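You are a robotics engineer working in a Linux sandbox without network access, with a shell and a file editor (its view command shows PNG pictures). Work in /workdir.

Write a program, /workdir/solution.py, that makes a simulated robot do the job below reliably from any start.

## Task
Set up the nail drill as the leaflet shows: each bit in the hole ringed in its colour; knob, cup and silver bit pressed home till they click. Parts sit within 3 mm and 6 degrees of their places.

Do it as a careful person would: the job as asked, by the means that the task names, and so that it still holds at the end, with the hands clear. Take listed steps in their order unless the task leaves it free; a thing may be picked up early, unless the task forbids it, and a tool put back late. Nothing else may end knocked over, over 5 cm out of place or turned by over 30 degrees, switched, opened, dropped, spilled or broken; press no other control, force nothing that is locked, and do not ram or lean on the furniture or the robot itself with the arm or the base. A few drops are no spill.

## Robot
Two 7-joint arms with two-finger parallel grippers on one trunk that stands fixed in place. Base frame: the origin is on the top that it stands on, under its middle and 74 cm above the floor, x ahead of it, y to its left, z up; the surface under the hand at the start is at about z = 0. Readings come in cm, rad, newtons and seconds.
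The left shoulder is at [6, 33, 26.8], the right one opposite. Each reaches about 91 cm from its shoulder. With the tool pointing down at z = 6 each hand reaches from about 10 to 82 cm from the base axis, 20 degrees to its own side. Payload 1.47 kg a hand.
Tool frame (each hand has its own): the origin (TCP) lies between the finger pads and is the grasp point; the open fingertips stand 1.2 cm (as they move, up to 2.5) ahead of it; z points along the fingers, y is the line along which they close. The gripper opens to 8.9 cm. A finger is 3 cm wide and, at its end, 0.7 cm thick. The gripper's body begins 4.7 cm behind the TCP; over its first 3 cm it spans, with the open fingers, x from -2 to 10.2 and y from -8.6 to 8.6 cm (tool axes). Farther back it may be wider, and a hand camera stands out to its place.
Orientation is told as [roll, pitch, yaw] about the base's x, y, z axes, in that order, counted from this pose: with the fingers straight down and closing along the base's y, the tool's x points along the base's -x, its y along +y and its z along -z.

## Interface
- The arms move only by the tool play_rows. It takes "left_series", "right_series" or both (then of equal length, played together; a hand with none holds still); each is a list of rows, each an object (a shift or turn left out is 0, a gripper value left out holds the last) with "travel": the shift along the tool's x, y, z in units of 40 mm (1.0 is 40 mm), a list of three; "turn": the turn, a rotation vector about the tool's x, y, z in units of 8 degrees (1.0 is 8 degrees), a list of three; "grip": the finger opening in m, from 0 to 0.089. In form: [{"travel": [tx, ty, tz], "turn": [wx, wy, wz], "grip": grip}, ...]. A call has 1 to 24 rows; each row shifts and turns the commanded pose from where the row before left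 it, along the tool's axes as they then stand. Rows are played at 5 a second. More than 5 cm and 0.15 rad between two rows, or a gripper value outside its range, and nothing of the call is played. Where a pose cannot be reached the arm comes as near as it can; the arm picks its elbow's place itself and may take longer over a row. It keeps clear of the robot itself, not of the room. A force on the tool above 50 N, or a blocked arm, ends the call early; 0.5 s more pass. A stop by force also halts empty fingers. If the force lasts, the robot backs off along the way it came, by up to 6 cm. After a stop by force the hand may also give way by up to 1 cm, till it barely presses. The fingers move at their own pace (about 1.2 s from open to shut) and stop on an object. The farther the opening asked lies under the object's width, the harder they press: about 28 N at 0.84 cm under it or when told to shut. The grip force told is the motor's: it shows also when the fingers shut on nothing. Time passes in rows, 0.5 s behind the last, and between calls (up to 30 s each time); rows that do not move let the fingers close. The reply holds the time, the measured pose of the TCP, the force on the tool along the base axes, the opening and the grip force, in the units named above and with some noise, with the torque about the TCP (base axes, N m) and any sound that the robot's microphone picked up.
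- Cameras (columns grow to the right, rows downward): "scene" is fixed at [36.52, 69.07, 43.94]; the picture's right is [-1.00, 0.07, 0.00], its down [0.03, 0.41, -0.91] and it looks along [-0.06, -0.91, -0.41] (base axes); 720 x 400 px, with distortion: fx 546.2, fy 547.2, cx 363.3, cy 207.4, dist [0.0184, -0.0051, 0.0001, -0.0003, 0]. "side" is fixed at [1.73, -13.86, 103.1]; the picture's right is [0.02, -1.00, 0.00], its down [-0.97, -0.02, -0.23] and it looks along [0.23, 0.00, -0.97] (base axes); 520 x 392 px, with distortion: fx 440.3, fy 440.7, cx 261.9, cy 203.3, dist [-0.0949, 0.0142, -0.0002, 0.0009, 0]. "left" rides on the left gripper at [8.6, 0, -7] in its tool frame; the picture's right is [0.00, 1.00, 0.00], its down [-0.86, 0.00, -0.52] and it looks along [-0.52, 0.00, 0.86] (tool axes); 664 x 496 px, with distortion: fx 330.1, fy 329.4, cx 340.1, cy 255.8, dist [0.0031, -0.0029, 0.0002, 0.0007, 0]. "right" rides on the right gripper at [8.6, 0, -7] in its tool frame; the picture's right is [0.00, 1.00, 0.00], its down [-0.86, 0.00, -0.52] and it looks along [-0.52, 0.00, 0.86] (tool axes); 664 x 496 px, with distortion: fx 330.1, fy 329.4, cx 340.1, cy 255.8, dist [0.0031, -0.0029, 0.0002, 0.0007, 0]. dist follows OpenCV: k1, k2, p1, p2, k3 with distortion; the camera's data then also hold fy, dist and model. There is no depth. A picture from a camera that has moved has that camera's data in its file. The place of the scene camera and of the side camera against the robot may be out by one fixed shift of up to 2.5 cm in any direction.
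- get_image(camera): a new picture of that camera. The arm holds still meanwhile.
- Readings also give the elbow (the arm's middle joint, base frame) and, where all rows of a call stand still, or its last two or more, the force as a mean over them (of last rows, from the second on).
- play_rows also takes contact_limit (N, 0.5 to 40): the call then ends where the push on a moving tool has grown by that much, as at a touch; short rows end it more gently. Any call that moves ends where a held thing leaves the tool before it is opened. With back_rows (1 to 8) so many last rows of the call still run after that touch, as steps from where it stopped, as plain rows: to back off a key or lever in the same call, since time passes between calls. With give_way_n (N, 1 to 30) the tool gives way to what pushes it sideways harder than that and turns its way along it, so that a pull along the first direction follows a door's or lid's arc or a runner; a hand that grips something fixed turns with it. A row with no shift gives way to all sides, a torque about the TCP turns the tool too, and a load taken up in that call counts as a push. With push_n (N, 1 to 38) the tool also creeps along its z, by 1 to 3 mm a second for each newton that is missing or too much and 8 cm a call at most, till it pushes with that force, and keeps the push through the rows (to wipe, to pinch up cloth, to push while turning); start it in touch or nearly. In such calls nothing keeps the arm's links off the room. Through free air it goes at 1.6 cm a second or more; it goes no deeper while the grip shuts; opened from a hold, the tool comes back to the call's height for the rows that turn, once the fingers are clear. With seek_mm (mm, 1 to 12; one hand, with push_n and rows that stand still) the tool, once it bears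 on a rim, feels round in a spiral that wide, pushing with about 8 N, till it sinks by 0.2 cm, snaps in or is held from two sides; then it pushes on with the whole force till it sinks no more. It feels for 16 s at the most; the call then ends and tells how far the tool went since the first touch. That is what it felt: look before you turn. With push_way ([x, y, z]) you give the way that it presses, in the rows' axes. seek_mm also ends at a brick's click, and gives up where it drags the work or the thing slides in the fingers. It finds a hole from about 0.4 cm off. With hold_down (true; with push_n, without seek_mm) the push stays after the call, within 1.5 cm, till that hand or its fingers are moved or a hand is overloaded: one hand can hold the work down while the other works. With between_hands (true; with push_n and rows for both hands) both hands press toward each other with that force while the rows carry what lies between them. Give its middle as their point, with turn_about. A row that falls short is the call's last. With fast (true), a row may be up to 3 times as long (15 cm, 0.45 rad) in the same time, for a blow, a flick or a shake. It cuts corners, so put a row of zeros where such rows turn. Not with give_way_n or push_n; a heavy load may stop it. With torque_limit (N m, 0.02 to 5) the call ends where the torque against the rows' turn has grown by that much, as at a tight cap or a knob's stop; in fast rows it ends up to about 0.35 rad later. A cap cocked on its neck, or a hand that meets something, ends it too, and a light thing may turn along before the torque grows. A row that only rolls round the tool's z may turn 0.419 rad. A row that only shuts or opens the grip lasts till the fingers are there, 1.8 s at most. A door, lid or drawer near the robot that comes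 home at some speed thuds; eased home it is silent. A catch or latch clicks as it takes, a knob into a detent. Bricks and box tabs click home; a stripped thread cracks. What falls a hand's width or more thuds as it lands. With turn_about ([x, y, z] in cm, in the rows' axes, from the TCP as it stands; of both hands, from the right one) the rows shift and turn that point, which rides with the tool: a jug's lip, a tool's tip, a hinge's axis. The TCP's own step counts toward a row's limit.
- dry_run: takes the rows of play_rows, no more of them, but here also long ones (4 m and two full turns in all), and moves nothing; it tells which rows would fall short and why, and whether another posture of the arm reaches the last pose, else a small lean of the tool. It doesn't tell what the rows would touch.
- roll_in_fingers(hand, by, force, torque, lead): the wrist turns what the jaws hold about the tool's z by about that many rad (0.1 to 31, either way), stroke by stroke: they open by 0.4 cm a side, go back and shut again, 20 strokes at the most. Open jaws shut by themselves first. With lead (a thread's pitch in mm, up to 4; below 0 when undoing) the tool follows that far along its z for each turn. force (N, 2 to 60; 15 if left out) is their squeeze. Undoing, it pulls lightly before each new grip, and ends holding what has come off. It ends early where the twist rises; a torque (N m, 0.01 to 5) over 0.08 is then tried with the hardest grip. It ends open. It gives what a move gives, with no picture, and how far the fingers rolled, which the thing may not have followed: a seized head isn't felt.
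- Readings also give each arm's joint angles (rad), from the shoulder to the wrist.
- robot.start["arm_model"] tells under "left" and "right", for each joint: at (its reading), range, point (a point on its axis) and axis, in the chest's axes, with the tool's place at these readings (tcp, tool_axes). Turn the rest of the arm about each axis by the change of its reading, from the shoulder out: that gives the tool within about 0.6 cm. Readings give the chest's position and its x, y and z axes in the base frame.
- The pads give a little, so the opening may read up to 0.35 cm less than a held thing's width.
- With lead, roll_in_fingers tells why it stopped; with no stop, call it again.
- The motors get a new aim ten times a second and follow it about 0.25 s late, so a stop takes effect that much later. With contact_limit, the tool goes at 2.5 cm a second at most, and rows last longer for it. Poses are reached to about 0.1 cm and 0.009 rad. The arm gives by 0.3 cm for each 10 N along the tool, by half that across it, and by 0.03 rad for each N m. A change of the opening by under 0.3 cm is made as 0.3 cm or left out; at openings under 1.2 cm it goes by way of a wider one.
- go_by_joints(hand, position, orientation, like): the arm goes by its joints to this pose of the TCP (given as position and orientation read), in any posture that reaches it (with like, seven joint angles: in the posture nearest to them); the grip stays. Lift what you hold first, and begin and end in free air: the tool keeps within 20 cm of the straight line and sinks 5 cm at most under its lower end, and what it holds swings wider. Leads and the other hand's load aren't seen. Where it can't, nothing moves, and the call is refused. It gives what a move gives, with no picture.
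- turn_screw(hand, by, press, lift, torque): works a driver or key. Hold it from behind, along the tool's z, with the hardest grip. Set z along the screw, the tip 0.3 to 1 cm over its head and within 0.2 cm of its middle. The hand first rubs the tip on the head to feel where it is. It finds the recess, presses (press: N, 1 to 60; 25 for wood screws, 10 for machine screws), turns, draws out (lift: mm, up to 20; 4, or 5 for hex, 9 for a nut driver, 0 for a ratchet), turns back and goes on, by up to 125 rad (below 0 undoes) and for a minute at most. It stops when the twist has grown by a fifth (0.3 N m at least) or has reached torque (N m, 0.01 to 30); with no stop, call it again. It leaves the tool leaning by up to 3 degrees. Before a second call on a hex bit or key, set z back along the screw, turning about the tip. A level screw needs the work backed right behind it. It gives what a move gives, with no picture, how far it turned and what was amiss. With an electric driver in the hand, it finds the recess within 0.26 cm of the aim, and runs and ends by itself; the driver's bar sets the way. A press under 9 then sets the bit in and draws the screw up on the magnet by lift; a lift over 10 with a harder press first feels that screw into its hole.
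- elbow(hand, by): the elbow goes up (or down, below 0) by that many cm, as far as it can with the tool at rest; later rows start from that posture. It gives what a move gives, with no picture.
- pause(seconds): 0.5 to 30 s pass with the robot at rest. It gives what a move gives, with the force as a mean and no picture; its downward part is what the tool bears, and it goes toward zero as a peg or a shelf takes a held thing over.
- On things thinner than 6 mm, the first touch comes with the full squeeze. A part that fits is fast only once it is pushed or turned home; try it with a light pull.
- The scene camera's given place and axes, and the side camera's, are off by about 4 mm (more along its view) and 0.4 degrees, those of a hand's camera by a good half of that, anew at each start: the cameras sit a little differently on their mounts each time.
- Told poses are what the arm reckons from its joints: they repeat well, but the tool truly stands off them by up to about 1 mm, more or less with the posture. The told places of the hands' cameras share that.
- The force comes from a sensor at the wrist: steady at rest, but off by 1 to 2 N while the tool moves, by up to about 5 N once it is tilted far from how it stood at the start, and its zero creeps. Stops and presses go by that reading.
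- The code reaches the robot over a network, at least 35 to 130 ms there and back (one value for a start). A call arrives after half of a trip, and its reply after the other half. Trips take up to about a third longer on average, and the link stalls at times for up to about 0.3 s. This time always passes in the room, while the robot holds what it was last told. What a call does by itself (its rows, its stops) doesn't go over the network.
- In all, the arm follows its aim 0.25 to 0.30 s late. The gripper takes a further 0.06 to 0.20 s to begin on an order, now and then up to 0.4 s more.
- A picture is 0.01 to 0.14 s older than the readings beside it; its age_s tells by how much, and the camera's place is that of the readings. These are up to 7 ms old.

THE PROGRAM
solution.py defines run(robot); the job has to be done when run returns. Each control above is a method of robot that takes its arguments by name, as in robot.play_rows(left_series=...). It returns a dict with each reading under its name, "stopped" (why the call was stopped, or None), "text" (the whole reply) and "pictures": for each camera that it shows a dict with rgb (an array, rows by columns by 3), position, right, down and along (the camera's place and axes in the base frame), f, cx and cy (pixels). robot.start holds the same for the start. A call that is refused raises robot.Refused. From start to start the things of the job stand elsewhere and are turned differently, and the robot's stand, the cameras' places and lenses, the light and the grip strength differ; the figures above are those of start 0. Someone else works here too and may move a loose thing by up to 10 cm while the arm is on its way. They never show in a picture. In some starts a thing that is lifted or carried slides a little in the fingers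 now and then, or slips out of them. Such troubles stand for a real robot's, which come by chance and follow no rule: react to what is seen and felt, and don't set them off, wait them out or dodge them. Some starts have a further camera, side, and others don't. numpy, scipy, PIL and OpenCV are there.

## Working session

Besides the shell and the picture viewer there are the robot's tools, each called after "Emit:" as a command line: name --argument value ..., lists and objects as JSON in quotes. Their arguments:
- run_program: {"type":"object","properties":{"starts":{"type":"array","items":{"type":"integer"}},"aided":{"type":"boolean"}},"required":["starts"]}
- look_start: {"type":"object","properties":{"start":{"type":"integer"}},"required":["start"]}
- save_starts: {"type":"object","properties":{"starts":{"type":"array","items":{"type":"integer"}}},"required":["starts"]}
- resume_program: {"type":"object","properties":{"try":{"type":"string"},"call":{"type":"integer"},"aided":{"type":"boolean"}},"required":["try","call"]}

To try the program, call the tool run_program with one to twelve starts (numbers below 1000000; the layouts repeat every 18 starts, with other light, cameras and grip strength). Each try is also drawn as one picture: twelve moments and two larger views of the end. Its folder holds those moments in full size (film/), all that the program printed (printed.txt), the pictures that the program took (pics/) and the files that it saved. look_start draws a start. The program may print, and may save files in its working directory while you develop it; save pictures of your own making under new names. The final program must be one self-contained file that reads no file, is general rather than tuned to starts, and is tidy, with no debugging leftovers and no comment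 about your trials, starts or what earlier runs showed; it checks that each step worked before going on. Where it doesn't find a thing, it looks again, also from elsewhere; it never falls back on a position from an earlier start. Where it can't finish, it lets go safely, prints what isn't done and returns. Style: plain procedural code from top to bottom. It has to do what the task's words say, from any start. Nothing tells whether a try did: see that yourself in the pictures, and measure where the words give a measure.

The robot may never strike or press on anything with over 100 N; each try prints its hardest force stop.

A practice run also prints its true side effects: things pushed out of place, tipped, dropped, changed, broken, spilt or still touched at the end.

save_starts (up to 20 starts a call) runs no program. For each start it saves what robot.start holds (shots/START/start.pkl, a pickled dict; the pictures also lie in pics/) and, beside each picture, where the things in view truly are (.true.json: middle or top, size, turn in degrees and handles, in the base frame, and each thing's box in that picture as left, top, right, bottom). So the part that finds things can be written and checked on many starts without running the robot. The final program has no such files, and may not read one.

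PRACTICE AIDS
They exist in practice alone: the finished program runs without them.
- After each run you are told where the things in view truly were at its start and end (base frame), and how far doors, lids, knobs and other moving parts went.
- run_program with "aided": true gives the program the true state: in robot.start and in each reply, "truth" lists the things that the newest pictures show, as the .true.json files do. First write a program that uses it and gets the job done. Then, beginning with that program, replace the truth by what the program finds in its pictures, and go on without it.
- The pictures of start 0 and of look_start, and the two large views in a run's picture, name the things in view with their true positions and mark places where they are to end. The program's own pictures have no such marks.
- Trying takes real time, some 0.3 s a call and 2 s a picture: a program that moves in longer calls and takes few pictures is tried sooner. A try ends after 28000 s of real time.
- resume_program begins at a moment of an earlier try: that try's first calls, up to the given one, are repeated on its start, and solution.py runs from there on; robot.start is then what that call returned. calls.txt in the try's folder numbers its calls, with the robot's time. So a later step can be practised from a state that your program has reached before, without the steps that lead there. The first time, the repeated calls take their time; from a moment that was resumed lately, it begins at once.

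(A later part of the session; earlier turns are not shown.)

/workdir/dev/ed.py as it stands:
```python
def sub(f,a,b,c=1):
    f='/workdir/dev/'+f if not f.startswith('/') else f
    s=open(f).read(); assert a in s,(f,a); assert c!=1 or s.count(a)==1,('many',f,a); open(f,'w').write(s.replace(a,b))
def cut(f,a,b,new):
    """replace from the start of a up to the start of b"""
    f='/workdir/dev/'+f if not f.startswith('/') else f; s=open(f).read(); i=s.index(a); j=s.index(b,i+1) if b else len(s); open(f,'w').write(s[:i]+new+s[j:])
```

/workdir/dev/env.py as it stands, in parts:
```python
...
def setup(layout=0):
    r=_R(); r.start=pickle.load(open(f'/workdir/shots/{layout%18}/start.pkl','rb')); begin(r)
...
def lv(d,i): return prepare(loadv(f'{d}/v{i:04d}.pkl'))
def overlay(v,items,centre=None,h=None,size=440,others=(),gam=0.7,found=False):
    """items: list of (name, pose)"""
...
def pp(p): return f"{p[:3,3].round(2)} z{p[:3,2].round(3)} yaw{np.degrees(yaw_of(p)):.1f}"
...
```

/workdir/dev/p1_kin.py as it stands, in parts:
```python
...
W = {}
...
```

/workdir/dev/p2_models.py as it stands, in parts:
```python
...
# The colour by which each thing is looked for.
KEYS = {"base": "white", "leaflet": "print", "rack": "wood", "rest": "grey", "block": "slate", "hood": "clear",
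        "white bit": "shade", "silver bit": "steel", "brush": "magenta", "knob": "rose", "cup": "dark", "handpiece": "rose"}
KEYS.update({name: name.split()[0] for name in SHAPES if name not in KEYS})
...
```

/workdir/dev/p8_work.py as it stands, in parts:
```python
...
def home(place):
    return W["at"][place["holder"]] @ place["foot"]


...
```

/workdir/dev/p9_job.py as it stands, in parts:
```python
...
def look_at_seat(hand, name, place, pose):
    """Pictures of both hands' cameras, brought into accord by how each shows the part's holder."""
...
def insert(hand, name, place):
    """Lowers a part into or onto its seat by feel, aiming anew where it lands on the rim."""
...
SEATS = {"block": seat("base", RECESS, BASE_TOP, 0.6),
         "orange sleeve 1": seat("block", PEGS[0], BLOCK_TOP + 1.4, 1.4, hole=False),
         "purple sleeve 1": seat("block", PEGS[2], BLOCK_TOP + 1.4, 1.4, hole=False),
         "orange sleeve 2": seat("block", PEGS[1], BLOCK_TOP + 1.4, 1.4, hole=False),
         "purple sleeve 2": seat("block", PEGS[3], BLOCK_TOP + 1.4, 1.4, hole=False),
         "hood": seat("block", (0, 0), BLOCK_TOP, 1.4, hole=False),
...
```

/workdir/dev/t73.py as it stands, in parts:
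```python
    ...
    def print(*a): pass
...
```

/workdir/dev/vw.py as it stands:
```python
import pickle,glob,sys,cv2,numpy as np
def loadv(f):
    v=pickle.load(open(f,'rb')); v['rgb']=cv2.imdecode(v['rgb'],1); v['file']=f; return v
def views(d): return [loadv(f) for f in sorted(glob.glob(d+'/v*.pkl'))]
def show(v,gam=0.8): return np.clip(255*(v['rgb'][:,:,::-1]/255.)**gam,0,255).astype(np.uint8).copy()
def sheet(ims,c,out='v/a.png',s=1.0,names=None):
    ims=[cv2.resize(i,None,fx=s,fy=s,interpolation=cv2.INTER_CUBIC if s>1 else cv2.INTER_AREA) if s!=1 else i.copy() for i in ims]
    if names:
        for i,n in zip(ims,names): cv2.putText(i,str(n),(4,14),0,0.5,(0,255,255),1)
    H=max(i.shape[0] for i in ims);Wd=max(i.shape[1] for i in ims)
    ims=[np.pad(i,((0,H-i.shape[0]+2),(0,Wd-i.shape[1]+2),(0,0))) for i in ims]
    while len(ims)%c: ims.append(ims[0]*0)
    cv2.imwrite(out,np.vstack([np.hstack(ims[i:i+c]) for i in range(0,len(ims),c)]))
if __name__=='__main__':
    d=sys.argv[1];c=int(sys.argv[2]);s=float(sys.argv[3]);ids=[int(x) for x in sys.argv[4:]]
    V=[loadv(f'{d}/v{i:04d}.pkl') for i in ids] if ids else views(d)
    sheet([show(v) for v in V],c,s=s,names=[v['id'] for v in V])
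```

```bash
cd /workdir && cat dev/p6_find.py
```

```text
# ---------------------------------------------------------------- finding by colour

# Each colour against the table's, as logarithms: brightness, red over green, blue over green; then their spreads.
COLOURS = {
    "white": (0.65, -0.43, 0.44, 0.22, 0.07, 0.08), "shade": (0.25, -0.33, 0.37, 0.35, 0.11, 0.11),
    "dark": (-0.65, -0.4, 0.48, 0.33, 0.17, 0.12), "hole": (-1.0, -0.35, 0.45, 0.5, 0.25, 0.25),
    "grey": (-0.1, -0.44, 0.5, 0.3, 0.08, 0.07), "clear": (0.15, -0.36, 0.46, 0.16, 0.08, 0.06),
    "steel": (0.2, -0.35, 0.4, 0.35, 0.11, 0.12), "rose": (0.2, -0.13, 0.41, 0.35, 0.08, 0.08),
    "wood": (0.22, -0.25, 0.13, 0.25, 0.05, 0.07), "brass": (0.0, -0.22, -0.42, 0.3, 0.08, 0.17),
    "blue": (-0.1, -0.78, 1.0, 0.35, 0.2, 0.17), "green": (-0.3, -1.15, 0.02, 0.35, 0.25, 0.12),
    "red": (-0.25, 0.55, 0.37, 0.35, 0.17, 0.13), "purple": (-0.1, -0.05, 1.05, 0.35, 0.12, 0.2),
    "yellow": (0.2, -0.3, -0.6, 0.3, 0.08, 0.22), "pink": (0.15, 0.04, 0.57, 0.35, 0.11, 0.1),
    "orange": (-0.1, 0.15, -0.16, 0.33, 0.06, 0.08), "knurl": (-1.0, -0.15, 0.3, 0.35, 0.2, 0.2),
    "slate": (-0.3, -0.46, 0.51, 0.33, 0.08, 0.07), "magenta": (-0.05, 0.22, 0.64, 0.33, 0.13, 0.1),
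    "print": (0.45, -0.4, 0.38, 0.4, 0.07, 0.08), "rust": (-0.65, 0.28, -0.35, 0.3, 0.06, 0.1),
    "plank": (0.0, -0.17, 0.08, 0.25, 0.05, 0.06), "umber": (-0.7, -0.13, -0.08, 0.25, 0.05, 0.08),
    "hollow": (-2.1, 0.45, 0.7, 0.4, 0.45, 0.9)}
# The other colours that a face can show, as the light falls.
OTHER_LOOKS = {"orange": ["rust"], "plank": ["umber"], "knurl": ["dark"], "hollow": ["orange", "rust", "purple"]}
RINGS = ["green", "yellow", "pink", "blue", "white", "red"]


def shades(view):
    """The picture as brightness and two tints, counted from the table's colour."""
    if "shades" not in view:
        logs = np.log(cv2.GaussianBlur(view["rgb"].astype(np.float32), (0, 0), 0.7) + 3)
        few = logs[::4, ::4].reshape(-1, 3)
        red, blue = few[:, 0] - few[:, 1], few[:, 1] - few[:, 2]
        table = few[(red > 0.25) & (red < 0.8) & (blue > 0.3) & (blue < 0.9) & (few[:, 0] > 3.8)]
        if len(table) > 0.04 * len(few):
            depth = table[:, 0] - table[:, 2]
            low, high = np.percentile(depth, (40, 90))
            W["table colour"][view["hand"]] = np.median(table[(depth >= low) & (depth <= high)], 0)
        logs -= W["table colour"].get(view["hand"], np.log(np.float32([126, 80, 46])))
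        view["shades"] = np.dstack([logs.mean(2), logs[..., 0] - logs[..., 1], logs[..., 2] - logs[..., 1]])
    return view["shades"]


def likeness(view, colour):
    """How much each pixel looks like a colour, from 0 to 1."""
    if colour not in view:
        bright, red, blue = np.moveaxis(shades(view), 2, 0)
        if colour == "table":
            sheen = np.clip((blue - red) / 0.62, 0, 1)
            off = ((red + 0.28 * sheen) / 0.04) ** 2 + ((blue - 0.34 * sheen) / 0.05) ** 2
            off += ((bright - 0.4 * sheen) / np.where(bright < 0, np.float32(0.45), np.float32(0.2))) ** 2
            view["off table"] = off + 5 * sheen ** 2
            view[colour] = 1 / (1 + (off / 16) ** 2)
        elif colour == "ring":
            view[colour] = np.max([likeness(view, one) for one in RINGS], 0)
        else:
            likeness(view, "table")
            mean, spread = np.split(np.float32(COLOURS[colour]), 2)
            bright = np.clip(mean[0], bright, bright + view.get("shadow", 0))
            off = sum(((plane - m) / s) ** 2 for plane, m, s in zip((bright, red, blue), mean, spread))
            view[colour] = 1 / (1 + (off / 8) ** 2) / (1 + np.exp(np.clip((off - view["off table"]) / 3, -20, 20)))
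        if colour == "clear" and "hood" in W["last seen"]:
            view[colour] = np.maximum(view[colour], veiled(bright, red, blue))
    return view[colour]


def veiled(bright, red, blue):
    """Where the table shows a little greyer than round about, as it does through one wall of an overturned hood."""
    grey = cv2.GaussianBlur(blue - red, (0, 0), 1.5)
    step = grey - cv2.morphologyEx(grey, cv2.MORPH_OPEN, np.ones((111, 111), np.uint8))
    return np.clip((step - 0.08) / 0.15, 0, 1) / (1 + (((bright - 0.1) / 0.25) ** 2 + ((red + blue - 0.12) / 0.12) ** 2) ** 2)


def cover(view, slabs, balls=None, grow=0.0):
    """The pixels in which slabs or balls show."""
    height, width = view["free"].shape
    pixels = np.dstack(np.meshgrid(np.arange(1.5, width, 4), np.arange(1.5, height, 4))).reshape(-1, 2)
    eye, points = view["camera"][:3, 3], on_level(view, pixels, -0.5)
    hit = blocked(points, eye, slabs, grow).any(1)
    if balls is not None:
        towards = unit(points - eye) @ (balls[0] - eye).T
        hit |= ((towards > 0) & (np.sum((balls[0] - eye) ** 2, 1) - towards ** 2 < balls[1] ** 2)).any(1)
    return cv2.resize(hit.reshape(height // 4, -1).astype(np.float32), (width, height)) > 0.25


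def open_pixels(view, skip=()):
    """The pixels in which neither the robot nor a known thing shows."""
    if "covers" not in view:
        balls = [arm_balls(hand, link_poses(hand, view["q"][hand]))[0] for hand in (view["hand"], other_hand(view["hand"]))]
        arms = cover(view, TRUNK, (np.vstack([balls[0][:17], balls[1]]), np.r_[ARM_BALLS[:17, 4], ARM_BALLS[:, 4]] + 0.5), 0.2)
        view["no arm"] = view["free"] * ~arms
        view["covers"] = {None: (None, cover(view, view["other hand"], grow=0.4))}
    taken = view["covers"][None][1]
    for name, pose in W["at"].items():
        if name not in skip:
            if view["covers"].get(name, (None,))[0] is not pose:
                view["covers"][name] = pose, cover(view, slabs_of(name, pose), grow=0.05)
            taken = taken | view["covers"][name][1]
    return view["no arm"] * ~taken


def probes(name):
    """A few points of a thing's faces and edges, spread evenly over each colour."""
    shape = model(name)
    if "probes" not in shape:
        dice, faces = np.random.default_rng(0), []
        colours = [colour for colour in sorted(set(shape["colour"])) if colour in COLOURS or colour == "ring"]
        share = np.array([shape["area"][shape["colour"] == colour].sum() for colour in colours]) ** 0.6
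        for colour, count in zip(colours, (150 * share / share.sum() + 1).astype(int)):
            running = np.cumsum(shape["area"] * (shape["colour"] == colour))
            faces += list(np.searchsorted(running, (np.arange(count) + dice.random(count)) / count * running[-1]))
        bend = np.linalg.norm(shape["one"] - shape["two"], axis=1)
        running = np.cumsum(np.linalg.norm(shape["along"], axis=1) * bend * shape["outer"])
        edges = np.searchsorted(running, (np.arange(110) + dice.random(110)) / 110 * running[-1])
        shape["probes"] = np.array(faces), edges
    return shape["probes"]


def agreement(view, name, poses, usable, others=None):
    """How well a thing at each pose explains the colours in and around it, and how much of it is in sight.

    A thing that stands among others is hidden by their slabs; else all that is not usable counts as hidden.
    """
    shape, (faces, edges) = model(name), probes(name)
    eye = apply(inv(poses), view["camera"][None, :3, 3])
    facing = np.clip(np.sum(unit(eye - shape["centre"][faces]) * shape["normal"][faces], 2), 0, 0.8) ** 1.5
    pixels = project(view, apply(poses, shape["centre"][faces]))
    shown = [True, True]
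    for i, (points, owners) in enumerate(((shape["centre"][faces], shape["face owner"][faces]),
                                          (shape["edge"][edges], shape["edge owner"][edges]))):
        if len(poses) == 1 or name in RACKED:
            shown[i] = ~self_hidden(name, np.tile(points, (len(poses), 1)), np.tile(owners, len(poses)),
                                    np.repeat(eye[:, 0], len(points), 0)).reshape(len(poses), -1)
    facing *= shown[0]
    if others is None:
        weight = facing * sample(usable, pixels)
    else:
        weight = facing * sample(view["no arm"], pixels) * ~hidden(view, apply(poses[0], shape["centre"][faces]), others)
    inside = np.zeros(facing.shape)
    for colour in set(shape["colour"][faces]):
        these = shape["colour"][faces] == colour
        looks = [sample(likeness(view, one), pixels[:, these]) for one in [colour] + OTHER_LOOKS.get(colour, [])]
        inside[:, these] = np.max(looks, 0, initial=0.45 * (colour == "steel"))
    sight = unit(eye - shape["edge"][edges])
    one, two = (np.sum(sight * shape[side][edges], 2, keepdims=True) for side in ("one", "two"))
    outward = shape["one"][edges] * np.abs(two) + shape["two"][edges] * np.abs(one) + 1e-6
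    outward = unit(outward - sight * np.sum(outward * sight, 2, keepdims=True))
    gap = 0.04 * shape["reach"] ** 0.5 + 2.5 * np.linalg.norm(eye, axis=2, keepdims=True) / view["focal"][0]
    pixels = project(view, apply(poses, shape["edge"][edges] + gap * outward))
    rim = ((one * two)[..., 0] < 0.02) * shown[1] * sample(usable, pixels)
    ground = [sample(likeness(view, one), pixels) for one in ["table"] + [KEYS[one] for one in BENEATH.get(name, ())]]
    unlike = 1 - sample(likeness(view, KEYS[kind(name)]), pixels)
    outside = 0.9 * unlike if is_on_top(name, poses[0]) else 0.6 * unlike + 0.4 * np.max(ground, 0)
    inside = np.sum(weight * inside, 1) / (weight.sum(1) + 0.03 * facing.sum(1) + 1e-9)
    outside = (np.sum(rim * outside, 1) + 1.7) / (rim.sum(1) + 2)
    return inside * outside ** 1.5, weight.sum(1) / (facing.sum(1) + 1e-9)


def is_on_top(name, pose):
    """Whether a thing rests on another, well above the table."""
    return bool(lowest_point(name, pose) > 1.5)


def resting_poses(name):
    """The ways in which a thing can lie on a level top."""
    shape, poses = model(name), []
    for tilt, lift in RESTS[kind(name)]:
        pose = frame(turn=(Y if name == "hood" else X) * np.radians(tilt))
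        middle, lowest = apply(pose, shape["middle"]), apply(pose, shape["edge"])[:, 2].min()
        poses.append(shifted(pose, (-middle[0], -middle[1], lift - lowest)))
    return poses


def spin(poses, centres, angles):
    """Poses turned about upright axes through the centres."""
    turn = np.tile(np.eye(4), (len(angles), 1, 1))
    turn[:, :3, :3] = rot(angles[:, None] * Z)
    return shifted(turn @ shifted(poses, -centres), centres)


def round_the_head(name, pose):
    """A lying bit or brush, turned all ways about its coloured part."""
    shape = model(name)
    head = apply(pose, Z * shape["centre"][shape["colour"] == KEYS[name], 2].mean())
    return spin(np.tile(pose, (90, 1, 1)), np.tile(head, (90, 1)), np.arange(90) * np.pi / 45)


def shank_seen(view, poses, usable):
    """How clearly a streak in the picture shows the shank of a bit at each pose, from 0 to 1."""
    line = apply(poses, np.outer(np.linspace(0.3, 2.2, 12), Z))
    aside = np.cross(poses[:, None, :3, 2], unit(line - view["camera"][:3, 3]))
    pixels = project(view, line + np.array([-0.36, -0.07, 0.07, 0.36])[:, None, None, None] * unit(aside))
    left, *middle, right = sample(view["smooth"], pixels)
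    streak = np.sum((middle - left) * (middle - right), 3).max(0).clip(16) ** 0.5 - 4
    shown = sample(usable, pixels).min(0)
    return np.mean(shown * streak / (streak + 15) + 0.25 * (1 - shown), 1)


def best_pose_at(view, name, rest, seed, usable):
    """A random search for the pose that best explains the picture around a pixel of the thing's key colour."""
    shape, dice = model(name), W["dice"]
    faces = probes(name)[0]
    keyed = apply(rest, shape["centre"][faces[shape["colour"][faces] == KEYS[kind(name)]]])
    count = int(np.clip(60 * shape["reach"], 100, 700))
    anchors = keyed[dice.integers(len(keyed), size=count)]
    places = on_level(view, np.tile(seed, (count, 1)), anchors[:, 2])
    poses = shifted(spin(np.tile(rest, (count, 1, 1)), anchors, dice.uniform(0, 2 * np.pi, count)), places - anchors)
    shift, turn = 0.25 * shape["reach"] ** 0.7, 0.25
    for count in range(7):
        if count in (3, 5) and name in RACKED:
            poses = np.concatenate([poses, round_the_head(name, poses[0])])
        score, seen = agreement(view, name, poses, usable)
        best = np.argsort(-score * np.minimum(seen + 0.4, 1))[:12]
        poses = poses[np.r_[best, best[dice.integers(1 + dice.integers(12, size=120))]]]
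        noise = dice.normal(0, 1, (len(poses), 3)) * (np.arange(len(poses)) >= 12)[:, None]
        poses = shifted(spin(poses, apply(poses, [shape["middle"]])[:, 0], noise[:, 2] * turn), noise * (shift, shift, 0))
        shift, turn = 0.65 * shift, 0.65 * turn
    return poses[0], score[best[0]]


def scale_at(view, point):
    """Pixels to the centimetre at a point."""
    return view["focal"][0] / max(3.0, (point - view["camera"][:3, 3]) @ view["camera"][:3, 2])


def middle_of(name, pose):
    return apply(pose, model(name)["middle"])


def judge(views, name, pose, skip, among=False):
    """How well a pose agrees with the colours of each picture, and how well each shows it."""
    scores, weights, middle = np.zeros(len(views)), np.zeros(len(views)), middle_of(name, pose)
    others = occluders(skip) if among else None
    for i, view in enumerate(views):
        scale = scale_at(view, middle)
        if np.all(np.abs(project(view, middle) - view["centre"]) < view["centre"] + 0.5 * scale * model(name)["reach"]):
            score, seen = agreement(view, name, pose[None], open_pixels(view, skip), others)
            scores[i], weights[i] = score[0], seen[0] ** 2 * (min(scale, 28) / 8) ** 3
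    return scores, weights


def rest_under(handpiece):
    return frame(apply(handpiece, Z * 4.6) * (1, 1, 0), Z * np.arctan2(handpiece[1, 2], handpiece[0, 2]))


def is_on_rest(handpiece):
    return 1.5 < handpiece[2, 3] < 2.5


def rest_seen(views, handpiece):
    """How clearly the grey rest shows on either side of the lying handpiece."""
    strips = apply(rest_under(handpiece), [(x, y, 0.6) for x in np.linspace(-3.4, 3.4, 9) for y in (-1.7, 1.7)])
    grey, shown = 0.05, 0.1
    for view in views:
        pixels = project(view, strips)
        weight = sample(open_pixels(view, ("handpiece", "rest")), pixels) * ~hidden(view, strips, slabs_of("handpiece", handpiece))
        grey, shown = grey + weight @ sample(likeness(view, "grey"), pixels), shown + weight.sum()
    return grey / shown


def centred_on_wood(views, rack):
    """The rack moved along its length to where its top covers most of the wood that the pictures show."""
    along = np.arange(-25, 25.1, 0.25)
    top, wood = apply(rack, [(x, y, RACK_TOP) for x in along for y in (-1.2, 0, 1.2)]), np.zeros(3 * len(along))
    for view in views:
        wood += sample((likeness(view, "wood") - 0.3) * open_pixels(view, ["rack"] + RACKED), project(view, top))
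    covered = np.convolve(wood.reshape(-1, 3).sum(1), np.ones(105), "same") - 0.2 * np.abs(along)
    return rack @ frame(X * along[covered[48:-48].argmax() + 48])


def weigh(views, name, pose, skip, among=False, slack=ON_TOP, axes=None, tries=1):
    """A pose bettered by its edges, and a score for how well it explains the pictures."""
    weights = judge(views, name, pose, skip, among)[1]
    best = [views[i] for i in np.argsort(-weights)[:3] if weights[i] > 0.2 * weights.max()]
    span = int(np.clip(0.5 * scale_at(best[0], pose[:3, 3]), 5, 12)) if best else 5
    found, start = [], centred_on_wood(best, pose) if name == "rack" else pose
    for count in range(tries):
        fitted, borne, _ = fit(best, name, start, slack, axes, others=occluders(skip), spans=(span, 4, 3, 2))
        scores, weights = judge(views, name, fitted, skip, among)
        found.append((scores @ weights / (weights.sum() + 0.1) * (0.2 + 0.8 * borne), fitted))
        score, pose = max(found, key=lambda one: one[0])
        if borne > 0.8 and pose is fitted or score < 0.1:
            break
        spread = 0.25 + 0.07 * min(model(name)["reach"], 8) * (count % 2)
        x, y, yaw = W["dice"].normal(0, (spread, spread, 0.06))
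        start = shifted(spin(pose[None], middle_of(name, pose)[None], np.array([yaw]))[0], (x, y, 0))
    if name == "handpiece" and best and not is_on_top(name, pose):
        grey = rest_seen(best, pose)
        score *= 0.3 + min(grey, 0.75) if is_on_rest(pose) else 0.9 - 0.7 * grey
    if name.endswith("bit") and best and is_lying(pose):
        score *= 0.78 + 0.4 * max(shank_seen(view, pose[None], open_pixels(view, skip + ("base", "block") * among))[0] for view in best)
    W["borne"] = borne  #DEV
    return score, pose


def has_like_ends(name, pose):
    return name == "block" or is_lying(pose) and name not in RACKED + ["hood"]


def reversed_pose(name, pose):
    """The thing in the same place with its ends swapped."""
    return spin(pose[None], middle_of(name, pose)[None], np.array([np.pi]))[0]


def by_red_band(views, hood, like):
    """The hood's pose, rolled so that its rim is where the pictures show a red band; if in doubt, like another pose."""
    sides = [(x, 2.85, 0) for x in range(-7, 8)] + [(7.85, y, 0) for y in range(-2, 3)]
    rim = np.vstack([sides, np.negative(sides)])
    outward, strips = np.trunc(rim / (7.8, 2.8, 1)), rim[:, None] + np.outer(np.arange(0, 1.65, 0.1), Z)
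    scores = []
    for pose in hood @ HOOD_ROLLS:
        points, weights, bands = apply(pose, strips), [], []
        for view in views:
            pixels = project(view, points)
            facing = np.sum(unit(view["camera"][:3, 3] - points[:, 0]) * (outward @ pose[:3, :3].T), 1)
            shown = (sample(view["free"], pixels).min(1) > 0.9) & ~hidden(view, points[:, 2], occluders(("hood",)))
            pink = sample(shades(view), pixels)[..., 1:].sum(2)
            weights += list(facing * (facing > 0.15) * shown)
            bands += list(np.clip(pink[:, :7].max(1) - np.median(pink[:, 9:], 1), -0.3, 0.3) - 0.12)
        scores.append(np.dot(weights, bands) / (sum(weights) + 2) + pose[:3, 2] @ (0.03 * like[:3, 2] + 0.01 * Z))
    log("  band", np.round(scores, 2))  #DEV
    return hood @ HOOD_ROLLS[np.argmax(scores)]


def on_table(view, pose, name, usable):
    """Whether the picture shows table all round a thing."""
    angles = np.arange(40) * 2.4
    spread = np.linspace(1.0, 4.0, 40) + model(name)["reach"]
    ring = middle_of(name, pose) * (1, 1, 0) + spread[:, None] * np.c_[np.cos(angles), np.sin(angles), 0 * angles]
    weight = sample(usable, project(view, ring))
    return weight @ sample(likeness(view, "table"), project(view, ring)) > 0.2 * weight.sum()


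def is_borne(name, pose, top):
    """Whether a thing's middle lies over the top of another."""
    return gaps(middle_of(name, pose) * (1, 1, 0) + middle_of(top, W["at"][top]) * Z, slabs_of(top, W["at"][top])[:1]) < 0.3


def sinks_in(name, pose, skip):
    """How deep a thing at that pose would reach into others."""
    slabs = occluders(skip + ("leaflet", "hood", "rest") + tuple(part for part, holder in W["in"].items() if holder == name))
    return -gaps(apply(pose, model(name)["skin"]), slabs).min()


def guesses_on_top(view, name, skip, near, radius, top=None):
    """Poses of a thing that rests on the table or on the top of another, one for each patch of its key colour."""
    level = W["at"][top][2, 3] + TOPS[top] if top else 0.0
    shape, usable = model(name), open_pixels(view, skip + (("base", top) if top else ()))
    ground = on_level(view, np.dstack(np.meshgrid(*[np.arange(0.0, n, 2) for n in usable.shape[::-1]])), level + 1)
    size = np.ptp(shape["centre"][shape["colour"] == KEYS[kind(name)]], axis=0).min().clip(0.8, 6)
    scale = scale_at(view, ground[len(ground) // 3, ground.shape[1] // 2])
    colours = [KEYS[kind(name)]] + ["knurl"] * (name == "knob" and name in W["last seen"])
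    keyed = np.max([likeness(view, one) for one in colours + OTHER_LOOKS.get(colours[0], []) * bool(top)], 0)
    strength = cv2.GaussianBlur((keyed * usable)[::2, ::2], (0, 0), 0.1 * size * scale)
    strength *= (np.linalg.norm(ground[..., :2] - near[:2], axis=2) < radius + shape["reach"]) & within_reach(ground)
    strength *= strength > 0.25
    strength *= 0.1 + cv2.blur(likeness(view, "table")[::2, ::2], (int(scale * (1 + shape["reach"])) | 1,) * 2)
    if top:
        strength *= gaps(ground, slabs_of(top, W["at"][top])[:1]) < 1.1
    for _ in range(6):
        row, column = np.unravel_index(strength.argmax(), strength.shape)
        if not strength[row, column]:
            return
        strength *= np.linalg.norm(ground - ground[row, column], axis=2) > 0.5 + 0.7 * shape["reach"]
        for rest in resting_poses(name)[:None if name in W["last seen"] else 1]:
            pose, score = best_pose_at(view, name, shifted(rest, Z * level), 2.0 * np.array([column, row]), usable)
            if score > 0.25 and (is_borne(name, pose, top) if top else on_table(view, pose, name, usable)):
                yield pose
                if name.endswith("bit"):
                    yield round_the_head(name, pose)[shank_seen(view, round_the_head(name, pose), usable).argmax()]
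                elif name == "brush":
                    yield round_the_head(name, pose)[45]
                elif name == "base" or has_like_ends(name, pose):
                    yield reversed_pose(name, pose)


def search_rack(views, name, slots=RACK_SLOTS, least=0.33):
    """The pose of a part that stands in one of the rack's slots; None if it is not seen there."""
    found = [(least, None)]
    for x in slots:
        mouth = W["at"]["rack"] @ frame((x, 0, RACK_TOP))
        pose = shifted(mouth, -Z * RACK_DEPTH)
        taken = any(np.linalg.norm(one[:2, 3] - mouth[:2, 3]) < 1 for other, one in W["at"].items() if other != name)
        if not taken and judge(views, name, pose, (name,), True)[0].max() > least / 2:
            found.append(weigh(views, name, pose, (name,), True, IN_HOLE, mouth))
    W["found"] = found  #DEV
    log("  rack", name, np.round([one[0] for one in found[1:]], 2))  #DEV
    return max(found, key=lambda one: one[0])[1]


def search(views, name, fresh=1, near=np.zeros(3), radius=np.inf, least=0.33, loyalty=1.08):
    """The pose of a thing that is looked for in the newest pictures and judged in all; None if it is not seen."""
    skip = (name,) + BENEATH.get(kind(name), ())
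    found = [(least + 0.05 * (name == "silver bit" and name not in W["at"]), None)]
    if name in W["at"]:
        among = is_on_top(name, W["at"][name])
        known = [weigh(views, name, W["at"][name], skip, among, tries=14)]
        if has_like_ends(name, W["at"][name]):
            known.append(weigh(views, name, reversed_pose(name, known[0][1]), skip, among, tries=3))
        found += [(loyalty * score, pose) for score, pose in known]
    lost = W["last seen"].get(name)
    tops = [top for top in TOPS if lost is not None and top in W["at"] and top != name
            and lost[2] > W["at"][top][2, 3] + TOPS[top] - 1 and gaps(lost * (1, 1, 0), slabs_of(top, W["at"][top])) < 12]
    for view in views[-fresh:]:
        for top in [None] + tops:
            for pose in guesses_on_top(view, name, skip, near, radius, top):
                if all(one != name or np.linalg.norm(spot - middle_of(name, pose)) > 2.5 for one, spot in W["mistaken"]):
                    score, pose = weigh(views, name, pose, skip, bool(top), tries=4 if np.isfinite(radius) or name in BENEATH else 1)
                    found.append((score - 0.08 * bool(top) - 0.12 * (lost is not None and sinks_in(name, pose, skip) > 0.4), pose))
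    W["found"] = found  #DEV
    return max(found, key=lambda one: one[0])[1]


def within_reach(points):
    """Whether points lie within the arms' reach and on this side of the wall."""
    near = np.linalg.norm(np.abs(points[..., :2]) - (6, 33), axis=-1) < 95
    return near & (gaps(points, W["walls"]) > -2) if "leaflet" in W["at"] else near
```

```bash
cd /workdir && grep -n "SHAPES" dev/p[13-9]*.py | cut -c1-140; python3 - <<'E'
import sys; sys.path.insert(0,'dev')
from ed import *
sub('p2_models.py','''KEYS = {"base": "white", "leaflet": "print", "rack": "wood", "rest": "grey", "block": "slate", "hood": "clear",
        "white bit": "shade", "silver bit": "steel", "brush": "magenta", "knob": "rose", "cup": "dark", "handpiece": "rose"}''','''KEYS = {"base": "white", "base with cup": "white", "leaflet": "print", "rack": "wood", "rest": "grey", "block": "slate",
        "hood": "clear", "white bit": "shade", "silver bit": "steel", "brush": "magenta", "knob": "rose", "cup": "dark",
        "handpiece": "rose"}''')
E
python3 dev/t80.py 030 2>&1 | sed -E 's/part vs seat|PLACED handpiece//; s/yaw[^|]*//' | cut -c1-150
```

```text
start100 496  0.68 [-0.11 -0.17  8.66] z[-0.    0.01  1.  ] y | new 0.66 [-0.01  0.29  8.68] [ 0. -0.]
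start100 500  0.64 [-0.02  0.01  4.82] z[-0.  0.  1.] | new 0.64 [0.04 0.09 4.87] [-0.    0.01]
start100 504  0.64 [0.07 0.06 0.1 ] z[-0.   -0.01  1.  ] | new 0.63 [-0.01  0.03  0.14] [-0.01  0.01]
start100 509  0.74 [0.   0.01 0.03] z[-0. -0.  1.] | new 0.75 [-0.01 -0.    0.06] [-0.    0.01]
start101 469  0.66 [ 0.05 -0.01  8.51] z[-0.01 -0.    1.  ] y | new 0.65 [-0.06  0.02  8.54] [0.01 0.  ]
start101 473  0.66 [ 0.08 -0.16  4.81] z[0. 0. 1.] | new 0.65 [-0.07  0.15  4.88] [ 0.   -0.01]
start101 477  0.69 [0.04 0.24 0.03] z[ 0.01 -0.02  1.  ] | new 0.64 [ 0.04 -0.03  0.09] [0.   0.01]
start101 482  0.7 [-0.02  0.09 -0.02] z[-0.01 -0.01  1.   | new 0.76 [-0.01 -0.01  0.05] [0.01 0.  ]
start102 655  0.54 [-0.73 -0.2   8.56] z[-0.    0.01  1.  ] y | new 0.47 [ 0.29 -0.48  9.03] [-0.02  0.03]
start102 659  0.39 [ 0.02 -0.27  5.16] z[ 0.05 -0.    1.  ] y | new 0.45 [-0.21  0.01  5.13] [-0.01  0.04]
start102 662  0.42 [ 0.04 -0.49  4.63] z[0.01 0.01 1.  ] | new 0.42 [-0.26 -0.06  4.9 ] [-0.01 -0.  ]
start102 665  0.39 [-0.07  0.3   4.94] z[-0.  0.  1.] | new 0.43 [-0.71 -0.36  5.08] [-0.   -0.01]
start102 672  0.39 [-0.12 -0.53  4.9 ] z[-0. -0.  1.] | new 0.46 [-0.39 -0.02  5.09] [ 0.01 -0.02]
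start102 675  0.45 [-0.05  0.23  4.8 ] z[ 0.   -0.01  1.  ] y | new 0.43 [-1.09 -0.24  4.93] [ 0.   -0.01]
start102 678  0.44 [ 0.21 -0.08  4.59] z[-0.01 -0.    1.  ] y | new 0.43 [-0.99 -0.11  4.79] [ 0.   -0.01]
start102 682  0.39 [ 0.03 -0.42  3.43] z[0.02 0.01 1.  ] | new 0.45 [-0.44 -0.34  3.68] [-0.03  0.01]
start102 688  0.34 [-0.    0.03  0.11] z[ 0.   -0.01  1.  | new 0.47 [-0.22 -0.    0.25] [ 0.02 -0.01]
start103 520  0.65 [-0.21  0.05  8.49] z[0.   0.01 1.  ] | new 0.65 [0.16 0.16 8.53] [-0.    0.01]
start103 524  0.67 [-0.04  0.05  4.7 ] z[0. 0. 1.] | new 0.67 [ 0.08 -0.03  4.7 ] [-0.    0.01]
start103 528  0.69 [0.08 0.01 0.03] z[-0.01 -0.01  1.  ] | new 0.7 [-0.04 -0.05  0.04] [-0.    0.01]
start103 533  0.7 [0.04 0.02 0.09] z[0. 0. 1.] | new 0.71 [-0.02 -0.04  0.08] [ 0. -0.]
start104 525  0.67 [0.01 0.04 7.94] z[-0.   -0.01  1.  ] | new 0.66 [-0.04 -0.02  7.99] [0.   0.01]
start104 529  0.68 [0.03 0.01 4.81] z[0. 0. 1.] | new 0.65 [-0.08 -0.01  4.84] [ 0. -0.]
start104 533  0.65 [ 0.09 -0.04 -0.15] z[-0.01  0.    1.  ] y | new 0.64 [-0.08 -0.01  0.06] [0.01 0.  ]
start104 538  0.74 [ 0.02  0.04 -0.14] z[ 0.01 -0.02  1.  | new 0.47 [-0.04 -0.01 -0.14] [0.01 0.01]
start105 503  0.61 [-0.02 -0.01  8.49] z[ 0. -0.  1.] | new 0.61 [-0.02  0.01  8.61] [0. 0.]
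start105 507  0.56 [ 0.06 -0.07  4.78] z[0.01 0.01 1.  ] | new 0.62 [-0.05  0.03  4.89] [ 0.   -0.01]
start105 510  0.58 [-0.01  0.14  0.  ] z[ 0.01 -0.01  1.  ] y | new 0.59 [ 0.05 -0.11  0.11] [0.   0.01]
start105 515  0.72 [-0.06  0.03 -0.04] z[0.01 0.01 1.  ]  | new 0.74 [-0.02  0.    0.09] [ 0.   -0.01]
```

```bash
cd /workdir && cat > dev/t81.py <<'E'
exec(open('/workdir/dev/env.py').read())
d=f'/workdir/runs/{sys.argv[1]}'; setup(int(d.split('start')[1])); ims=[]
def keep(*a): pass
for n in map(int,sys.argv[2:]):
    a,b=lv(d,n-1),lv(d,n); h=a['hand']; it=iter([a,b]); look=lambda hand: next(it)
    W['at']=dict(a['at']); W['held']=dict(a['held']); W['mount']=a['mount']; W['tool'][h]=a['tool']; W['width'][h]=a['width']; W['in']={'cup':'base'}; W['span']=2.4
    W['at']['cup']=home(SEATS['cup']); pl=SEATS['handpiece']; P=a['tool']@W['held'][h][1]
    ims+=[overlay(v,[('base with cup',W['at']['base']),('handpiece',P)],np.array([332,248]),332,560) for v in (a,b)]
    print(pp(W['at']['base']))
    V=look_at_seat(h,'handpiece',pl,P); print(pp(W['at']['base']))
    ims+=[overlay(v,[('base with cup',W['at']['base']),('handpiece',P)],np.array([332,248]),332,560) for v in V]
sheet([i[70:490] for i in ims],2)
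E
V=1 python3 dev/t81.py 030_start102 655 659
```

```text
[54.96  0.15  0.07] z[0. 0. 1.] yaw-1.3
    track base with cup [  0.6    0.76 969.05] try 0 first 0.6 moved [-0.108  0.086 -0.381] [0.    0.    0.241]
    track base with cup [  0.64   0.82 562.91] try 0 first 0.64 moved [ 0.074  0.059 -0.081] [ 0.126 -0.014 -0.163]
    view shifts [-0.019  0.049 -0.005] [-0.023 -0.063  0.083]
[54.83  0.28 -0.32] z[0. 0. 1.] yaw-1.1
[54.96  0.15  0.07] z[0. 0. 1.] yaw-1.3
    track base with cup [  0.62   0.79 794.61] try 0 first 0.62 moved [-0.124  0.061 -0.341] [0.    0.    0.367]
    track base with cup [  0.65   0.83 505.54] try 0 first 0.65 moved [ 0.036  0.02  -0.128] [ 0.063 -0.022  0.045]
    view shifts [ 0.06   0.018 -0.032] [-0.076 -0.054  0.098]
[54.9   0.23 -0.3 ] z[0. 0. 1.] yaw-1.0
```

View /workdir/v/a.png

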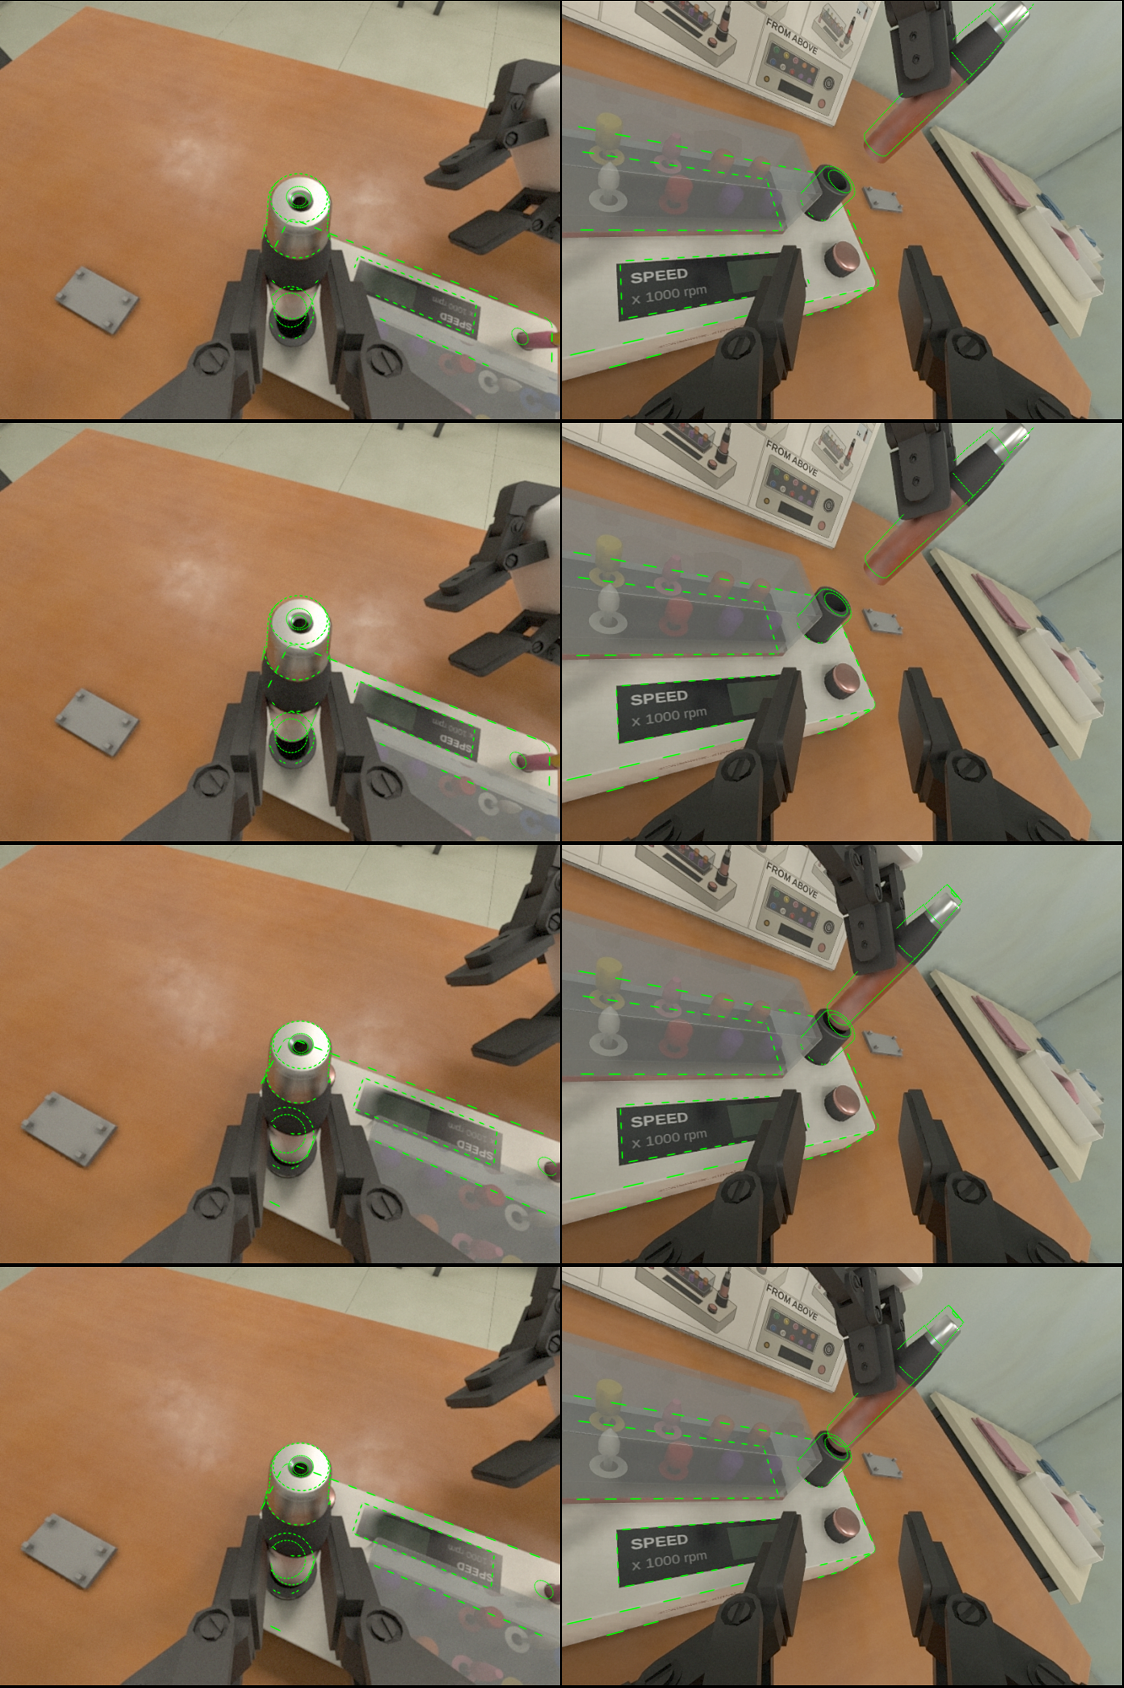

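```bash
cd /workdir && cat dev/p7_survey.py; grep -h calib runs/030_start*/log.txt | cut -c28-100
```

```text
# ---------------------------------------------------------------- the survey

GROUND = np.stack(np.meshgrid(np.arange(-12, 100, 2.0), np.arange(-86, 87, 2.0), [0.5]), -1)[:, :, 0]
LOOSE = ["rack", "block", "handpiece", "hood", "cup", "knob", "purple sleeve 1", "purple sleeve 2",
         "orange sleeve 1", "orange sleeve 2"]


def calibrate(hand, views):
    """Finds how a hand's camera truly sits from where the fingers show at several openings."""
    free = np.ones_like(views[0]["free"])
    free[410:] = 0
    tries = []
    for x in (-0.3, 0, 0.3):
        for y in (-0.2, 0, 0.2):
            camera = shifted(W["told mount"][hand], (x, y, 0))
            sights = [({**view, "camera": camera, "free": free, "other hand": []}, "finger", pose)
                      for view in views for pose in finger_poses(view["width"])]
            motion, borne, _ = align(sights, (0.25, 0.25, 0.3, 0.002, 0.002, 0.002), camera, spans=(8, 6, 4, 3, 2))
            tries.append((borne, inv(motion) @ camera))
    borne, mount = max(tries, key=lambda one: one[0])
    if borne > 0.5:
        W["mount"][hand] = mount
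    log("calib", hand, round(borne, 2), (inv(W["told mount"][hand]) @ W["mount"][hand])[:3, 3])  #DEV


def wall(side, distance):
    return slab(frame((distance + 20) * side, Z * np.arctan2(side[1], side[0])), (40, 400, 200))


def find_leaflet(views):
    """The leaflet stands behind the drill's base and faces the same way."""
    dice, base = W["dice"], W["at"]["base"]
    guess, spread = np.array([[0, 22, 0.0]]), np.array([10, 7, 0.15])
    for _ in range(7):
        tries = np.vstack([guess, guess[dice.integers(len(guess), size=300)] + dice.normal(0, spread, (300, 3))])
        poses = np.array([base @ frame((x, y, 0), Z * yaw) for x, y, yaw in tries])
        scores, seen = np.array([agreement(view, "leaflet", poses, open_pixels(view)) for view in views]).transpose(1, 0, 2)
        score = np.sum(scores * seen, 0) / (seen.sum(0) + 0.2)
        guess, spread = tries[np.argsort(-score)[:10]], 0.6 * spread
    pose, borne, total = fit(views, "leaflet", poses[score.argmax()], ON_TOP, others=occluders(), spans=(10, 6, 4, 3))
    log("leaflet", round(score.max(), 2), round(borne, 2), round(total), pp(pose))  #DEV
    return pose if score.max() > 0.4 and borne > 0.3 else None


def take_stock(views):
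    """Notes which parts of the table the pictures show sharply; the wall stands at its edge behind the leaflet."""
    for view in views:
        pixels = project(view, GROUND)
        shown = sample(open_pixels(view), pixels) > 0.99
        distance = np.linalg.norm(GROUND - view["camera"][:3, 3], axis=2)
        W["unseen"] *= np.where(shown, np.clip(distance / 70, 0, 1) ** 3, 1)
        W["table"] |= ndimage.binary_opening(shown & (sample(likeness(view, "table"), pixels) > 0.7), np.ones((3, 3)))
    back = max((X, Y, -Y), key=lambda side: side @ W["at"]["base"][:3, 1])
    edge = np.max(GROUND[W["table"]] @ back, initial=0)
    W["walls"] = [wall(back, max(edge, apply(W["at"]["leaflet"], (0, 15, 0)) @ back))]


def place_at(name, pose):
    """Notes where a thing stands; what sits in or on it goes along."""
    if name in W["at"]:
        for part, holder in W["in"].items():
            if holder == name and part in W["at"]:
                place_at(part, pose @ inv(W["at"][name]) @ W["at"][part])
    W["at"][name] = pose


def found_at(name, pose, holder=None):
    """Notes where a thing was seen, and what bears it."""
    place_at(name, spun_like(name, pose, W["at"].get(name, pose)))
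    W["in"].pop(name, None)
    if holder:
        W["in"][name] = holder
    if name == "handpiece" and is_on_rest(pose):
        W["at"]["rest"] = rest_under(pose)


def identify(names, fresh):
    """Looks for the things that are not yet known in the newest pictures."""
    for name in names:
        pose = None if name in W["at"] else search(W["views"], name, fresh)
        if pose is not None:
            log("found", name, round(max(one[0] for one in W["found"]), 2), pp(pose))  #DEV
            found_at(name, pose)


def look_over(hand, eyes, target, extra=0.0):
    """Takes a picture of the target from the handiest of several places; tells whether one was in reach."""
    tools = np.concatenate([viewpoints(hand, eye, target) for eye in eyes])
    if not stand_at(hand, tools, np.repeat(extra + np.zeros(len(eyes)), 12)):
        return False
    W["views"] = W["views"][-7:] + [look(hand)]
    return True


def find_station():
    """Finds the drill's base and the leaflet from high up, where nothing on the table can be in the way."""
    W["walls"] = [slab(frame((60, 0, 0)), (80, 300, 28)), wall(X, 70)]
    W["walls"] += [wall(SIDE[hand] * Y, 47) for hand in HANDS if SIDE[hand] * W["tool"][hand][1, 3] < 37]
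    for hand in HANDS:
        move(hand, (shifted(W["tool"][hand], Z * max(1, 40 - W["tool"][hand][2, 3])), 4))
        views = [look(hand)]
        for width in (5, 2):
            set_width(hand, width)
            views.append(look(hand))
        set_width(hand, OPEN)
        calibrate(hand, views)
    order = sorted(HANDS, key=lambda hand: SIDE[hand] * W["tool"][hand][1, 3])
    for count, (eye, target) in enumerate((((33, 20, 48), (33, 16, 0)), ((40, 16, 48), (52, 14, 0)),
                                           ((36, 30, 46), (42, 38, 0)), ((26, 14, 46), (26, 4, 0)))):
        for hand in order:
            look_over(hand, [np.multiply(eye, (1, SIDE[hand], 1))], np.multiply(target, (1, SIDE[hand], 1)))
        if count and W["views"]:
            W["at"].clear()
            identify(["base"], len(W["views"]))
            leaflet = find_leaflet(W["views"]) if W["at"] else None
            if leaflet is not None:
                W["at"]["leaflet"] = leaflet
                return take_stock(W["views"])
    raise Trouble("the drill's base and the leaflet were not found")


def hunt(names, near, spread):
    """Looks at the parts of the table that have not been seen sharply, until the things are found."""
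    for count in range(20):
        if count in (0, 5, 12) and "rack" in W["at"] and (set(names) & set(RACKED)) - set(W["at"]):
            inspect_rack({0: 0.5, 5: -0.7, 12: 0.2}[count])
        missing = [name for name in names if name not in W["at"]]
        if not missing:
            return
        if count == 10:
            W["last seen"].update(dict.fromkeys(missing, near))
        slabs = obstacles()
        chance = W["unseen"] * (gaps(GROUND, slabs) > 0.5) * within_reach(GROUND) * np.where(W["table"], 1, 0.5)
        chance = chance / (1 + (np.linalg.norm(GROUND[..., :2] - near[:2], axis=2) / spread) ** 4)
        target = GROUND.reshape(-1, 3)[(ndimage.gaussian_filter(chance, 3) * chance ** 0.3).argmax()]
        patch = np.linalg.norm(GROUND - target, axis=2) < 12
        eyes = target + np.array([(x, y, z) for x in (-13, 0, 13) for y in (-13, 0, 13) for z in (27, 36)])
        gain = np.array([chance[patch] @ ~blocked(GROUND[patch], eye, slabs).any(1) for eye in eyes])
        log("hunt", missing, target)  #DEV
        for hand in sorted(HANDS, key=lambda hand: -SIDE[hand] * target[1]):
            if not W["held"].get(hand):
                park(other_hand(hand))
                if look_over(hand, eyes, target, 4 * (1 - gain / (gain.max() + 1e-12)) + 0.05 * eyes[:, 2]):
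                    take_stock(W["views"][-1:])
                    identify(missing, 1)
                    break
        W["unseen"][np.linalg.norm(GROUND - target, axis=2) < 7] *= 0.3


def find_parking(hand):
    """Takes a hand up and out to its own side, where it will wait whenever it is idle."""
    spots = np.multiply([(22, 50, 38), (28, 42, 40), (30, 35, 42), (32, 28, 44)], (1, SIDE[hand], 1))
    tools = np.array([frame(spot, rot(Z * yaw) @ TOOL_DOWN) for spot in spots for yaw in np.arange(8) * np.pi / 4])
    if not stand_at(hand, tools, np.repeat(np.arange(len(spots)), 8)):
        raise Trouble(f"the {hand} arm cannot get out of the way")
    W["park"][hand] = W["q"][hand]


def idle_posture(hand, work):
    """How an arm waits while the other works at a place; if that is by its column, its shoulder turns away."""
    q = W["park"][hand]
    turned_away = np.array([1.9, -0.35, -2.0, 1.1, 0, 1.8, q[6]])
    near = np.linalg.norm((work - W["arm"][hand]["point"][0])[:2]) < 19
    return turned_away if near and gaps(robot_balls(hand, turned_away)[0], W["walls"]).min() > 8 else q


def has_way(hand, goal):
    return arm_room(hand, goal, TRUNK)[0] > 2 and route(hand, goal) is not None


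def park(hand, work=np.zeros(3)):
    """Takes an idle arm out of the way; the other one gives room if need be."""
    goal, other = idle_posture(hand, work), other_hand(hand)
    if not has_way(hand, goal):
        travel(other, W["park"][other])
    travel(hand, goal)


def carry(hand, goal):
    """Takes a held part to a posture; the other arm makes way first if it can or must."""
    other = other_hand(hand)
    if has_way(other, W["park"][other]) or not has_way(hand, goal):
        park(other)
    travel(hand, goal)


def look_closely(target, sides, distance):
    """A picture of a place from one of the given sides, by whichever hand gets there."""
    eyes = [target + distance * unit(side + Z * rise) for rise in (1.3, 2.5) for side in sides]
    for hand in sorted(HANDS, key=lambda hand: -SIDE[hand] * target[1]):
        if not W["held"].get(hand):
            park(other_hand(hand))
            extra = [9 * blocked([target], eye, occluders(), -1).any() + 0.1 * eye[2] for eye in eyes]
            if look_over(hand, eyes, target, np.array(extra)):
                return True
    return False


def inspect_rack(slant=0.0):
    """Looks at the rack from both its sides and notes what stands in it."""
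    views = []
    for side in (1, -1):
        rack = W["at"]["rack"]
        if look_closely(apply(rack, Z * 3), [side * rack[:3, 1] + slant * rack[:3, 0]], 24):
            views.append(W["views"][-1])
            pose = search(views, "rack", near=rack[:3, 3], radius=11)
            if pose is not None:
                found_at("rack", pose)
            take_stock(views[-1:])
    for name in RACKED:
        pose = None if name in W["in"] else search_rack(views or W["views"], name)
        if pose is not None:
            found_at(name, pose, "rack")


def survey():
    """Finds every part."""
    find_station()
    for hand in HANDS:
        find_parking(hand)
    identify(LOOSE, len(W["views"]))
    hunt(["rack"], W["at"]["base"][:3, 3], 40)
    if "rack" in W["at"]:
        inspect_rack()
    identify(LOOSE, 2)
    identify(RACKED, len(W["views"]))
    hunt(LOOSE + RACKED, W["at"]["base"][:3, 3], 40)
 calib left 0.76 [ 0.1  -0.02 -0.13]
 calib right 0.78 [ 0.01 -0.03 -0.19]
 calib left 0.83 [ 0.27  0.08 -0.58]
 calib right 0.85 [-0.06  0.09 -0.37]
 calib left 0.65 [-0.27  0.14  0.33]
 calib right 0.78 [-0.13  0.15 -0.16]
 calib left 0.82 [ 0.01  0.03 -0.23]
 calib right 0.85 [-0.16  0.1  -0.58]
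 calib left 0.87 [-0.13 -0.4  -0.07]
 calib right 0.84 [-0.08 -0.09 -0.25]
 calib left 0.78 [-0.05  0.24  0.17]
 calib right 0.8 [0.12 0.27 0.37]
```

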